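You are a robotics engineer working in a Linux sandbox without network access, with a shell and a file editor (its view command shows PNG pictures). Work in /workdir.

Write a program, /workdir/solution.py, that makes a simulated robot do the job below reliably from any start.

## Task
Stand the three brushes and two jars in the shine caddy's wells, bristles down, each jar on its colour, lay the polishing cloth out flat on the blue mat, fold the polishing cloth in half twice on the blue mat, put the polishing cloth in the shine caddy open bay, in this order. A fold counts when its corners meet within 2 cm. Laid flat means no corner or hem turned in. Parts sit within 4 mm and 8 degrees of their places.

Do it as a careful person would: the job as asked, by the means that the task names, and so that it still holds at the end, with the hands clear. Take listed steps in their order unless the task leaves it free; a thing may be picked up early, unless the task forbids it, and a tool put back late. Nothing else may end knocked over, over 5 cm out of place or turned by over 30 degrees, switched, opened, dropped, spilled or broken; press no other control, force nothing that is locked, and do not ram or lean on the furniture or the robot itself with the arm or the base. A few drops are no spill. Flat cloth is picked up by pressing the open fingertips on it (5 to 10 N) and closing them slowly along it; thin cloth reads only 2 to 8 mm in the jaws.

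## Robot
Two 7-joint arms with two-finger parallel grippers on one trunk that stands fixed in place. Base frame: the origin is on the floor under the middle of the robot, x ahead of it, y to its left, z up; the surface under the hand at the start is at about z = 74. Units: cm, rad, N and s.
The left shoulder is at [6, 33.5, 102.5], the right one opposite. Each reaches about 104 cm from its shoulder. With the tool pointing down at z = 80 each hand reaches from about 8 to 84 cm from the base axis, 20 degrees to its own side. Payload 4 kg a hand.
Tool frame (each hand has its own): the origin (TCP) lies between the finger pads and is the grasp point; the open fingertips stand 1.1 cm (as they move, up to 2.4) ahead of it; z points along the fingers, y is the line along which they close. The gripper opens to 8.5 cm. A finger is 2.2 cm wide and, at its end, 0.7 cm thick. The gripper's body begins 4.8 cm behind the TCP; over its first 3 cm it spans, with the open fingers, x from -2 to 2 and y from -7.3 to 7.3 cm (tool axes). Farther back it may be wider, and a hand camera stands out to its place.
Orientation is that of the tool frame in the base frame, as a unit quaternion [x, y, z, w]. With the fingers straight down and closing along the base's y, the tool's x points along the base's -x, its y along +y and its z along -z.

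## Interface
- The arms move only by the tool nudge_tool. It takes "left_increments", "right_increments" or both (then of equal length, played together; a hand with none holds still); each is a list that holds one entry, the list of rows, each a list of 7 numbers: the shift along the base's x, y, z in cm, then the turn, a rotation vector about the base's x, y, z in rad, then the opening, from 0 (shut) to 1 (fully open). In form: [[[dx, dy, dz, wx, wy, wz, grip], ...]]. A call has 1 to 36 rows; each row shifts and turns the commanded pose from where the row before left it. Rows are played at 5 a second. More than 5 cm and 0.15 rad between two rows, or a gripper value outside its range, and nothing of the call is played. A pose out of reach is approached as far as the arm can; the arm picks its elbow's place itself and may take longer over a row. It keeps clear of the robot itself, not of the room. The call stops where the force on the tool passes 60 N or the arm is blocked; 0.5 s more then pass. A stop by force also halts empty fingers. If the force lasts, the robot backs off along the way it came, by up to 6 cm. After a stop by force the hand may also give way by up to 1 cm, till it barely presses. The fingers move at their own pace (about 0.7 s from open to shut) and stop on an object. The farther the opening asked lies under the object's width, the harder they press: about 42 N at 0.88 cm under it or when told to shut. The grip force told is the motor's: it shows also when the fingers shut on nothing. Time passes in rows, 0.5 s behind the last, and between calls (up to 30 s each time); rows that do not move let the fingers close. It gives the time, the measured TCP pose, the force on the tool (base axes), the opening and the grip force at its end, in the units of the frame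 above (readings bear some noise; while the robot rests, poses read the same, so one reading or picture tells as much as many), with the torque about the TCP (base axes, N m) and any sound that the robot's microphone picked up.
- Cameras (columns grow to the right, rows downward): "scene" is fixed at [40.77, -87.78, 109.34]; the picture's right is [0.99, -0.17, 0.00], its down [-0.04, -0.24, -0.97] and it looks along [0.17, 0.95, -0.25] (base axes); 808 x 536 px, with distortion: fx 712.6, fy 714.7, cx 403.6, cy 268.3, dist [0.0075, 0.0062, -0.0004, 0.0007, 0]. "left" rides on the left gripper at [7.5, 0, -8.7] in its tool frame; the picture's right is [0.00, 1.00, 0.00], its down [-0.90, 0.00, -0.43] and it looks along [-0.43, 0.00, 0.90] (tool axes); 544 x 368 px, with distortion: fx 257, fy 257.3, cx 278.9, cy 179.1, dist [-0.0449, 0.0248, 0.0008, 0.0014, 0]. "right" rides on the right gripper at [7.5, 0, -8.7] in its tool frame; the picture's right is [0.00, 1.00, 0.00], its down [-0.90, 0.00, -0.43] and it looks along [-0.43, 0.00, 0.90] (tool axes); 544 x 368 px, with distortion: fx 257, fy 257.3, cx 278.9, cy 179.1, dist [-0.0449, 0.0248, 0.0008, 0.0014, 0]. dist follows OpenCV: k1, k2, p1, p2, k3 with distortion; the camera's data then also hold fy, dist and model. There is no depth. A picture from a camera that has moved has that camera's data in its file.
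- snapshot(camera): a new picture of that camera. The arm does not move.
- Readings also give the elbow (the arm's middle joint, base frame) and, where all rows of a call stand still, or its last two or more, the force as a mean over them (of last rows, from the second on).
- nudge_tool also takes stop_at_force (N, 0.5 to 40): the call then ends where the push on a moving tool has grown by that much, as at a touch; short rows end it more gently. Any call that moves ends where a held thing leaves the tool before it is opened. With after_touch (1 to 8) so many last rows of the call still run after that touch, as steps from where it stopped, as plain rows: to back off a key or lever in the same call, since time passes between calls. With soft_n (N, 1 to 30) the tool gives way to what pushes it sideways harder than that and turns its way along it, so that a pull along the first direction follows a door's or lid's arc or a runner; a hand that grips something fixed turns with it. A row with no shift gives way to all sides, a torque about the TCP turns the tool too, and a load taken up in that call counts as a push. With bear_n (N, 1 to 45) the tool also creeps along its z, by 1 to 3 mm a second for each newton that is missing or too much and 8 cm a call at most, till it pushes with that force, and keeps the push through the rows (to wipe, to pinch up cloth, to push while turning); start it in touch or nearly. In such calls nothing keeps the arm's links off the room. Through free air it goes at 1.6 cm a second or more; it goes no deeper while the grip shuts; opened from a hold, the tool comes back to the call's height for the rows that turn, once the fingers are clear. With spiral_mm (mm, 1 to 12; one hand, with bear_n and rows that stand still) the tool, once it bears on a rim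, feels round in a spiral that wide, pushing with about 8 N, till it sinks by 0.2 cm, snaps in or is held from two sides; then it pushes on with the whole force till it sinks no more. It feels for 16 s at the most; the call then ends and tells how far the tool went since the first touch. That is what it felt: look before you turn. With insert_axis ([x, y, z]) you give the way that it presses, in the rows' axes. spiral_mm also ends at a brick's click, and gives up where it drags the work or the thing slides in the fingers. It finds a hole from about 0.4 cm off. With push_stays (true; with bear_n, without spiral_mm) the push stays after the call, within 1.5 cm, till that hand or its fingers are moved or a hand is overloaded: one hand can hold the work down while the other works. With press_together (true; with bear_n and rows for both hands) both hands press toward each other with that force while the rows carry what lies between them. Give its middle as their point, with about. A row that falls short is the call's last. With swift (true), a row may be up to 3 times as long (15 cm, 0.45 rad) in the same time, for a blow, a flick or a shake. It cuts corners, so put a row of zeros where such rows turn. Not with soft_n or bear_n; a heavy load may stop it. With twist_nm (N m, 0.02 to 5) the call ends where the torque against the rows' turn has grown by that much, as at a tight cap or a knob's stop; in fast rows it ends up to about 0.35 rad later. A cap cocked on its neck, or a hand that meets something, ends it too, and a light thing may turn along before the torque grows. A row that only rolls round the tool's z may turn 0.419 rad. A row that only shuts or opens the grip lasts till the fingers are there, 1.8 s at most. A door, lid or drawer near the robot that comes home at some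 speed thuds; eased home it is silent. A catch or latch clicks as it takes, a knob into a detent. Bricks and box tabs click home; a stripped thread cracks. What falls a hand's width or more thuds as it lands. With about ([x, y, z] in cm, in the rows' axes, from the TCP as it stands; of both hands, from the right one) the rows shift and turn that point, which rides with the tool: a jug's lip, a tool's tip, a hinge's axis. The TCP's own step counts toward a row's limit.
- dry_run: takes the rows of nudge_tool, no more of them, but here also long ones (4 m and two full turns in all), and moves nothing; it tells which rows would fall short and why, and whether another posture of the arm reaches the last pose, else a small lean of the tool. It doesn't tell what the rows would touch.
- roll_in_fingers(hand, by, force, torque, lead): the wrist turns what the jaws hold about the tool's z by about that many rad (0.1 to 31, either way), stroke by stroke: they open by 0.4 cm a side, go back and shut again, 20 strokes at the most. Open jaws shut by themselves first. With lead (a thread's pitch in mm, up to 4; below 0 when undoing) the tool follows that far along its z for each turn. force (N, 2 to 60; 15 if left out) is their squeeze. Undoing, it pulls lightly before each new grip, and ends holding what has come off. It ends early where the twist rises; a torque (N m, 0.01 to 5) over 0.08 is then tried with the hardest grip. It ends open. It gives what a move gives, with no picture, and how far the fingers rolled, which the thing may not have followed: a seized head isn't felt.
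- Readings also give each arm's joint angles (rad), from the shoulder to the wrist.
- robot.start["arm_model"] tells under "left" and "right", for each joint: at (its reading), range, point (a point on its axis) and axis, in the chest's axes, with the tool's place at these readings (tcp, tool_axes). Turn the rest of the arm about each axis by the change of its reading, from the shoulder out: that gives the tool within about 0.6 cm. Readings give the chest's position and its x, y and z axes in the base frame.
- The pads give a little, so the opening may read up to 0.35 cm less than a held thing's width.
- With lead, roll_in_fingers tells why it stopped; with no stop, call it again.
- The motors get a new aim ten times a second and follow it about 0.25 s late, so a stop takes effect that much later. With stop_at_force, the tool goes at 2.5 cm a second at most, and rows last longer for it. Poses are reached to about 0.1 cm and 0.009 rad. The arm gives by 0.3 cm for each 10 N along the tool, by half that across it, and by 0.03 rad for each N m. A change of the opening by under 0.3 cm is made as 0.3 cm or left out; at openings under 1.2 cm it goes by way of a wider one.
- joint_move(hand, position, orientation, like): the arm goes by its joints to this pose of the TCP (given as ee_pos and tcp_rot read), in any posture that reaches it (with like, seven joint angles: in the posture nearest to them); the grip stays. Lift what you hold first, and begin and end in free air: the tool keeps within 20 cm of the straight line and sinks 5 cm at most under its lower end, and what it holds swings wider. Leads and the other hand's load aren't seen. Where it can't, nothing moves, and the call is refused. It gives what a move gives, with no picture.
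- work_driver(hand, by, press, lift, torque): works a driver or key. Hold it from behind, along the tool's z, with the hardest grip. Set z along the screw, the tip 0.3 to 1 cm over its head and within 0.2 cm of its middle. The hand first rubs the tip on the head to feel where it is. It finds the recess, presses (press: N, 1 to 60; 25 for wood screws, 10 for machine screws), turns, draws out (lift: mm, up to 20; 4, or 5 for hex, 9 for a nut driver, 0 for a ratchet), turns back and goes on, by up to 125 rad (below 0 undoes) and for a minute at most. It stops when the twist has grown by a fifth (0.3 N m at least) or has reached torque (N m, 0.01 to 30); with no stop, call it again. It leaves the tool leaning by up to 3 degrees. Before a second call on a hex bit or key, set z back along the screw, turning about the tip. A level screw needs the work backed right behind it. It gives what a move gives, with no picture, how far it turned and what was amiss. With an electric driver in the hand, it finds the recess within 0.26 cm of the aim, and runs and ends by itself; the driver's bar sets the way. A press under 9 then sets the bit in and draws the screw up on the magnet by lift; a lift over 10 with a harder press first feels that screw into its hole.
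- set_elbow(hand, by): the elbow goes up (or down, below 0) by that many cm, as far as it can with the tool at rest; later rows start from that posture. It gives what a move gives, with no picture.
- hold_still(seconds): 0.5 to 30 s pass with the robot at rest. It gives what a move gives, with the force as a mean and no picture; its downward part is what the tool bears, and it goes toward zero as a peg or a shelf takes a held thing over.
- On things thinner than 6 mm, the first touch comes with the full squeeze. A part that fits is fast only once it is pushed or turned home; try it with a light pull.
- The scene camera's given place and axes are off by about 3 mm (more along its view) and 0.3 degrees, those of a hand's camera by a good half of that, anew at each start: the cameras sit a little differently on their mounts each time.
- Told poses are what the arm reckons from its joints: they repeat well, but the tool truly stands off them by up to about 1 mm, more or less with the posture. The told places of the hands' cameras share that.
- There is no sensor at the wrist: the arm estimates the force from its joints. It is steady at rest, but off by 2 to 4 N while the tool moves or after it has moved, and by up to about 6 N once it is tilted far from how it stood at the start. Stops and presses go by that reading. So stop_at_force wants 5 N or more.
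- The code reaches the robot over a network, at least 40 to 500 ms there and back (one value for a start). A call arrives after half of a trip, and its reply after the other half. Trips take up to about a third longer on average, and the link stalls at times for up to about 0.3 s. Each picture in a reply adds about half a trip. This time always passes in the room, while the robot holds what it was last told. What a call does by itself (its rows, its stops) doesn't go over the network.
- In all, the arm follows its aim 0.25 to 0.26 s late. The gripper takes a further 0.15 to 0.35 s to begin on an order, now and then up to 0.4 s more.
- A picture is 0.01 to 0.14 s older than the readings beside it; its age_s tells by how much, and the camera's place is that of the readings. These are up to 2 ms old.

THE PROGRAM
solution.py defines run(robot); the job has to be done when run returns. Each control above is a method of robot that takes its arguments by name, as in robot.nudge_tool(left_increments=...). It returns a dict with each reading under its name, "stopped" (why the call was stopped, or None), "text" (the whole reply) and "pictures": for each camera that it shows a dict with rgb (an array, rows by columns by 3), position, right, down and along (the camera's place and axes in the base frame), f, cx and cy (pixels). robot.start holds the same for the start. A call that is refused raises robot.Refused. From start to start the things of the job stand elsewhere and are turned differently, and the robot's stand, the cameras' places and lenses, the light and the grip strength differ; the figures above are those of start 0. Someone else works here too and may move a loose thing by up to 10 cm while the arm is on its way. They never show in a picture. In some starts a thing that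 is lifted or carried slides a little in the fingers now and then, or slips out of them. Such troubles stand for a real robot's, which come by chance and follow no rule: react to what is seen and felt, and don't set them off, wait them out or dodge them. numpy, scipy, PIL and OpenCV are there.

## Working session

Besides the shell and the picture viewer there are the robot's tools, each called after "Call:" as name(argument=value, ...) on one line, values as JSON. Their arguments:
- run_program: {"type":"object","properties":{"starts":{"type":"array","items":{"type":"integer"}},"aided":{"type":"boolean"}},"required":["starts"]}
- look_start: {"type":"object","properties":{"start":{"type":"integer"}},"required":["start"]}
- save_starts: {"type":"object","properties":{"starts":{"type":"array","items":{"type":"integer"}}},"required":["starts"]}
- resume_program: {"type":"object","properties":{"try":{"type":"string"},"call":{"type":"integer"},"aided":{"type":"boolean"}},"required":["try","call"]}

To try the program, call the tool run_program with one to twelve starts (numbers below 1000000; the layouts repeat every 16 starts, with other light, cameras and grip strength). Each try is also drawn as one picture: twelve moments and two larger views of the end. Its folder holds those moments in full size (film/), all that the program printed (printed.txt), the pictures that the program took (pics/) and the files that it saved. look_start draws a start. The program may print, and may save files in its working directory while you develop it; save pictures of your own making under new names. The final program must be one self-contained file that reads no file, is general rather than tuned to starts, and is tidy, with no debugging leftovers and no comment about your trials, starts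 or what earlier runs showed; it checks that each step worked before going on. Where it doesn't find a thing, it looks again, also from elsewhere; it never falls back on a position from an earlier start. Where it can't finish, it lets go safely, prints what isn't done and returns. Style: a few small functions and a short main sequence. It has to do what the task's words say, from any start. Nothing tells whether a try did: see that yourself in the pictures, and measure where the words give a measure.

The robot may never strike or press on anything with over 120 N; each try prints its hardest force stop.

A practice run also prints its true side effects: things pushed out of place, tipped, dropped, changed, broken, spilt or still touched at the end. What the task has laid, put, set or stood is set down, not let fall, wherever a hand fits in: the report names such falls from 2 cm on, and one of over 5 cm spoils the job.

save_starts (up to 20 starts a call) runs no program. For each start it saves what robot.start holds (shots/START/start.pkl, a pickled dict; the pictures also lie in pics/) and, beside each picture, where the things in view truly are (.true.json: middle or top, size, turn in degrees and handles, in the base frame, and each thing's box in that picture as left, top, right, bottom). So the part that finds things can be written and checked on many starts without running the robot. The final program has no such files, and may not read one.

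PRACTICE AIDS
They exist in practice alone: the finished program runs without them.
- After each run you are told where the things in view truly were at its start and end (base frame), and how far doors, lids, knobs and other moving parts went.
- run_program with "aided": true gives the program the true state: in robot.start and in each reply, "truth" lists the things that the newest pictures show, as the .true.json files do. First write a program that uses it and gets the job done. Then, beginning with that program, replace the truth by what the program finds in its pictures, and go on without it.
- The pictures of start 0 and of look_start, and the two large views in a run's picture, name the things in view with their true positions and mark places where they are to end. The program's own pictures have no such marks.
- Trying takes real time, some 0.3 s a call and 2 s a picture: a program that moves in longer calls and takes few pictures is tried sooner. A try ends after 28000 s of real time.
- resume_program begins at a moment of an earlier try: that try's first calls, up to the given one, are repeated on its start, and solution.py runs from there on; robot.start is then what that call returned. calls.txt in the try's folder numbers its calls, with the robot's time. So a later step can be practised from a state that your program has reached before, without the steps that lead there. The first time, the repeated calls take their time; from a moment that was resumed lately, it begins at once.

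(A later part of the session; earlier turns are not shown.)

```bash
cd /workdir && cat src/fold.py dev/dbg.py
```

```text
# ---------------------------------------------------------------- folding the cloth and putting it away

def show_box(cloth, what):
    frame = cloth.frame()
    sides = np.linalg.norm(frame - np.roll(frame, -1, 0), axis=1)
    print("## box", what, frame.mean(0).round(1), sides.round(1), cloth.distance(frame).round(1), np.round(sorted(cv2.minAreaRect(cloth.outline.astype(np.float32))[1]), 1), round(area(cloth.outline)))


def fold_lengthwise(arms, mat, cloth):
    """Lifts the flat cloth by the middles of its short edges and lays it down doubled, the crease on the right."""
    far_left, near_left, near_right, far_right = cloth.frame() + [0, 0.25]
    far, near = (far_left + far_right) / 2, (near_left + near_right) / 2
    along = unit(far - near)
    reach(arms, {"left": park("left", mat)})
    for hand, spot, lean in (("right", near + 0.9 * along, 25), ("left", far - 2.4 * along, 38)):
        turn = aim(bearing(along), lean)
        over = tcp_over(spot, turn, 3.2)
        arms.raise_elbows([hand])
        reach(arms, {hand: (over + [-2, 5 * SIDE[hand], 10], turn, 3.2)}, {hand: (over + 3 * UP,)})
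        if not any(pinch(arms, hand, spot, turn, 3.2, press, least=0.145) for press in (0.25, 0.4)):
            raise Failed("the cloth's edge could not be pinched")
        if hand == "right":
            reach(arms, {hand: tips_at(fingertips(arms, hand) + 0.5 * UP, aim(0, 25, 25))})
    span = held_span(arms)

    def line(aside, height):
        return pair(mat.above(-0.7, aside, height), span, aim(0, 40), aim(0, 25, 25), 0)

    reach(arms, line(0, 14), step=2)
    reach(arms, line(9, 14), ease=True, rest=4, step=1.5)
    meet(arms, "hang1")
    reach(arms, line(8, 11.5), line(4, 9.6), line(-1.5, 4.6), line(-4.5, 2.2), line(-6, 1.3), step=1.5)
    arms.move({hand: (None, None, 2.5) for hand in HANDS}, rest=1)
    reach(arms, {hand: (arms.place[hand] + [0, -1, 4],) for hand in HANDS},
          {hand: (arms.place[hand] + [-4, 12 * SIDE[hand], 12],) for hand in HANDS})


def rim_near(cloth, spot, outward, half=1.5):
    """The point of the outline that lies level with the spot."""
    depth, aside = ((cloth.rims - spot) @ axes_of([0, 0, 0, bearing(outward)]).T).T
    depth = depth[(np.abs(aside) < half) & (np.abs(depth) < 3)]
    if not len(depth):
        raise Failed("the cloth's edge is not where it was")
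    return spot + np.median(depth) * outward


def best_path(gains, cost):
    """The column to take in each row so that the gains less the costs of changing column are greatest."""
    columns = np.arange(gains.shape[1])
    total, steps = gains[0], []
    for row in gains[1:]:
        options = total - cost * np.abs(columns[:, None] - columns)
        steps.append(options.argmax(1))
        total = row + options.max(1)
    path = [total.argmax()]
    for step in steps[::-1]:
        path.insert(0, step[path[0]])
    return path


def look_at_hems(arms, mat, cloth):
    """The doubled cloth from close by, points along its left outline and how far inside them the upper hem shows."""
    far_left, near_left = cloth.frame()[:2]
    turn = aim(bearing(far_left - near_left) - 90, 38)
    reach(arms, {"left": (tcp_over((far_left + near_left) / 2, turn, 6) + [0, 3, 6], turn, 7)})
    picture = arms.look("left")
    cloth = Cloth(picture, mat, MAT + 0.2)
    far_left, near_left = cloth.frame()[:2]
    along, outward = axes_of([0, 0, 0, bearing(far_left - near_left)])
    spots = np.array([rim_near(cloth, spot, outward, 0.3) for spot in np.linspace(near_left + along, far_left - along, 61)])
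    depths = np.arange(-0.5, 3.5, 0.05)
    grid = (spots[:, None, None] + np.linspace(-0.25, 0.25, 5)[:, None, None] * along - depths[:, None] * outward).reshape(305, -1, 2)
    shade = np.log(sample(picture, np.dstack([grid, 0 * grid[..., 0] + MAT + 0.25]))[..., 1] + 10.0).reshape(61, 5, -1).mean(1)
    gains = (np.roll(shade, -2, 1) - np.roll(shade, 2, 1)).clip(0, 0.15) * ((depths > 0.22) & (depths < 3.3)) + 0.035 * (np.abs(depths) < 0.01)
    depths = depths[best_path(gains, 0.006)]
    print("## hems", depths[[0, 3, 15, 30, 45, 57, 60]].round(2)); meet(arms, "hems")
    return cloth, spots, depths


def slide(arms, spot, shift):
    """Slides the uppermost layer of the cloth along with a fingertip."""
    turn = aim(-45, least_lean("left", [at(spot + [3, -3], MAT + 8)], -45, 15) or 50)
    reach(arms, {"left": (tcp_over(spot, turn, 0.1) + 5 * UP, turn, 0.1)})
    touch(arms, "left", spot, turn, 0.1, 2)
    place = arms.place["left"] + at(shift, -0.1)
    reach(arms, {"left": (place,)}, step=0.4, rest=1)
    reach(arms, {"left": (place + 5 * UP,)})


def match_hems(arms, mat, cloth):
    """Smooths the upper layer's corners out to the lower ones; the cloth and the width of the lower layer's bare strip."""
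    cloth, spots, depths = look_at_hems(arms, mat, cloth)
    outward = heading(bearing(spots[-1] - spots[0]) + 90)
    short = [(spots[index], depths[end]) for index, end in ((2, 0), (-3, -1)) if depths[end] > 1.0]
    for spot, depth in short:
        slide(arms, spot - (depth + 1.5) * outward, min(depth - 0.3, 2.0) * outward)
    if short:
        cloth, spots, depths = look_at_hems(arms, mat, cloth)
    return cloth, np.median(depths[26:35])


def take_both_hems(arms, hem, inward, strip):
    """Raises a ridge in the lower layer's bare strip, then pinches it farther in, where the upper layer lies over it."""
    turn = aim(bearing(inward), 28)
    reach(arms, {"left": (tcp_over(hem, turn, 3.4) + 4 * UP, turn, 3.4)})
    for inset in (0.15, 0.35, 0.55):
        touch(arms, "left", hem + inset * inward, turn, 3.4, 2)
        place = arms.place["left"]
        arms.move({"left": (place - 0.25 * UP,)}, {"left": (None, None, 1.3)}, {"left": ()}, {"left": (place + 0.25 * UP,)},
                  {"left": (place + at((strip + 0.4) * inward, 0.25),)}, {"left": (None, None, 0)}, rest=1, step=0.6)
        print("## w l", arms.width("left"))
        if holds_cloth(arms, "left", 0.145):
            return arms.move({"left": (arms.place["left"] + 0.4 * UP,)})
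        arms.move({"left": (None, None, 3.4)}, {"left": (place + 2 * UP,)})
    raise Failed("the hems could not be pinched")


def lay_packet(arms, place, yaw):
    """Lets the cloth hang from the crease held and draws it towards the robot until the crease lies at the place."""
    span = held_span(arms)

    def pose(ahead, height, tilt):
        return facing(place + at(ahead * heading(yaw), height), span, tilt, 32, yaw + 90)

    start = (fingertips(arms, "left") + fingertips(arms, "right")) / 2
    reach(arms, facing(at(start + [6 * (start[0] < 63), 0, 0], place[2] + 19.5), span, 15, 32), step=2)
    reach(arms, pose(16.5, 19.5, 25), ease=True, rest=4, step=2)
    meet(arms, "hang")
    reach(arms, pose(16, 15, 25), pose(12.5, 13.2, 25), pose(5, 5.5, 20), pose(1.8, 2.6, 10), pose(0, 1.5, 10), step=1.5)
    arms.move({hand: (None, None, 2.6) for hand in HANDS}, rest=1)
    reach(arms, {hand: (arms.place[hand] + [-0.5, 0, 5],) for hand in HANDS},
          {hand: (arms.place[hand] + [-4, 6 * SIDE[hand], 14],) for hand in HANDS})


def fold_crosswise(arms, mat, cloth, strip):
    """Lifts the doubled cloth by its middle line and lays it down in four, the new crease towards the robot."""
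    frame = cloth.frame()
    leftward = heading(bearing(frame[0] + frame[3] - frame[1] - frame[2]) + 90)
    hem, crease = (rim_near(cloth, frame.mean(0) + 6.4 * side * leftward, side * leftward) for side in (1, -1))
    arms.raise_elbows()
    take_both_hems(arms, hem, -leftward, strip)
    turn, spot = aim(bearing(leftward), 38), crease + 0.8 * leftward
    reach(arms, {"right": (tcp_over(spot, turn, 3.2) + [0, -4, 6], turn, 3.2)})
    show_box(Cloth(arms.look("right"), mat), "hand pinched")
    if not any(pinch(arms, "right", spot, turn, 3.2, press, 2.5, least=0.145) for press in (0.25, 0.4)):
        raise Failed("the crease could not be pinched")
    meet(arms, "took2")
    lay_packet(arms, mat.above(-13.5, 0, 0), 0)


def press_stack(arms, cloth, floor):
    """Pats down the corner of the folded cloth at which its four corners lie."""
    far_left, near_left = cloth.frame()[:2]
    axes = axes_of([0, 0, 0, bearing(far_left - near_left)])
    pat(arms, {"left": [far_left - inset @ axes for inset in np.array([(3.6, 3.4), (1.2, 3.4), (3.6, 1.3), (1.2, 1.3)])]}, floor + 0.4)


def take_crease(arms, hand, crease, inward, turn):
    """Pins all layers with one fingertip and sweeps their crease up against it with the other."""
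    touch(arms, hand, crease + 0.5 * inward, turn, 3, 3)
    place = arms.place[hand] - 0.2 * UP
    arms.move(*[{hand: (place + at((3 - gap) / 2 * inward, 0), None, gap)} for gap in np.linspace(3, 1.4, 4)],
              {hand: (place + at(1.25 * inward, 0), None, 0)}, rest=2)
    print("## w", hand[0], arms.width(hand))
    reach(arms, {hand: (arms.place[hand] + 0.5 * UP,)})


def take_packet(arms, mat, cloth):
    """Takes the folded cloth by the two ends of its near crease."""
    near_left, near_right = cloth.frame()[1:3]
    leftward = unit(near_left - near_right)
    inward = heading(bearing(leftward) - 90)
    spots = {"left": near_left - 1.3 * leftward, "right": near_right + 1.3 * leftward}
    turns = {hand: aim(bearing(-SIDE[hand] * leftward), 30, 6 * SIDE[hand]) for hand in HANDS}
    reach(arms, {hand: (tcp_over(spots[hand], turns[hand], 6) + at(3 * SIDE[hand] * leftward, 5), turns[hand], 6) for hand in HANDS})
    arms.raise_elbows()
    for hand in HANDS:
        take_crease(arms, hand, rim_near(Cloth(arms.look(hand), mat, MAT + 0.7), spots[hand], -inward), inward, turns[hand])

# ---- debugging
import time, pickle
_log = open('log.txt', 'w')
def print(*a):
    _log.write(' '.join(map(str, a)) + '\n'); _log.flush()
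np.set_printoptions(precision=2, suppress=True, legacy='1.25')
class Spy:
    def __init__(s, robot):
        s.r = robot; s.n = 0; s.Refused = robot.Refused; s.start = robot.start; s.truth = robot.start.get('truth', []); s.t0 = time.time()
        if 'left_ee_pos' not in s.start: s.start = robot.hold_still(seconds=0.5)
    def __getattr__(s, name):
        def call(**kw):
            L = getattr(s.r, name)(**kw); s.n += 1
            s.truth = L.get('truth', [])
            if name == 'snapshot':
                print(f"[{s.n}] snap {kw['camera']}")
            elif 'time_s' in L:
                hs = [h for h in ('left', 'right') if h + '_increments' in kw]
                print(f"[{s.n}] t={L['time_s']}/{time.time()-s.t0:.0f}{' STOP' if L['stopped'] else ''}", *[f"{h[0]} p={L[h+'_ee_pos']} a={angles(Rotation.from_quat(L[h+'_tcp_rot'])).round().astype(int).tolist()} f={L[h+'_ft_force']} gap={L[h+'_finger_gap']} e={np.round(L[h+'_elbow']).astype(int).tolist()} q={np.round(L[h+'_joint angles'],1).tolist()}" for h in hs])
                extra = [l[:120] for l in L['text'].split('\n') if not l.startswith(('time_s', 'left_', 'right_', 'chest', 'left joints', 'right joints')) and 'as much as was asked' not in l and 'stops so far' not in l]
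                if extra: print('   !!', extra)
            return L
        return call
def truth(arms, name):
    return [t for t in arms.robot.truth if t['name'] == name]
def mark(arms, text, snap=True):
    if snap and 'truth' in arms.robot.r.start: arms.look('scene')
    t = truth(arms, 'polishing cloth')
    if not t: return print('##', text)
    c = np.array(t[0]['own_corners'])
    tips = {h: arms.tcp(h) + 1.6 * arms.turn[h].apply(UP) for h in HANDS if arms.gap[h] == 0}
    near = {h[0]: (int(np.argmin(np.linalg.norm(c - p, axis=1))), round(float(np.min(np.linalg.norm(c - p, axis=1))), 1)) for h, p in tips.items()}
    print('##', text, near, c.tolist(), 'open', t[0]['lies_open'], 'top', t[0]['top_z'], 'edges', np.linalg.norm(c - np.roll(c, -1, 0), axis=1).round(1))
def resume(robot):
    arms = Arms(Spy(robot))
    for h in HANDS: arms.gap[h] = 0 if arms.width(h) < 1 else min(OPEN, arms.width(h))
    return arms
def meet(arms, text, snap=True):
    if 'truth' not in arms.robot.r.start: return
    if snap: arms.look('scene')
    t = truth(arms, 'polishing cloth')
    if not t: return print('## meet', text, 'unseen')
    c = np.array(t[0]['own_corners'])
    print('## meet', text, *[f'{i}{j}={np.linalg.norm(c[i] - c[j]):.1f}' for i in range(4) for j in range(i) if np.linalg.norm(c[i] - c[j]) < 8], c.tolist(), 'open', t[0]['lies_open'])
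def true_pose(arms, pose, caddy=0):
    names = ('shine caddy',) if caddy else ('black cream jar', 'brown cream jar', 'dauber brush', 'shine brush')
    ts = [t for t in arms.robot.truth if t['name'] in names]
    if not ts: return ''
    t = min(ts, key=lambda t: np.linalg.norm(pose[:2] - t['centre'][:2]))
    return f"err {pose[:3] - [*t['centre'][:2], t['foot_top_z'][0]]} yaw {wrap(pose[3] - t['yaw'], 90):.1f} tilt {t['tilt']}"
```

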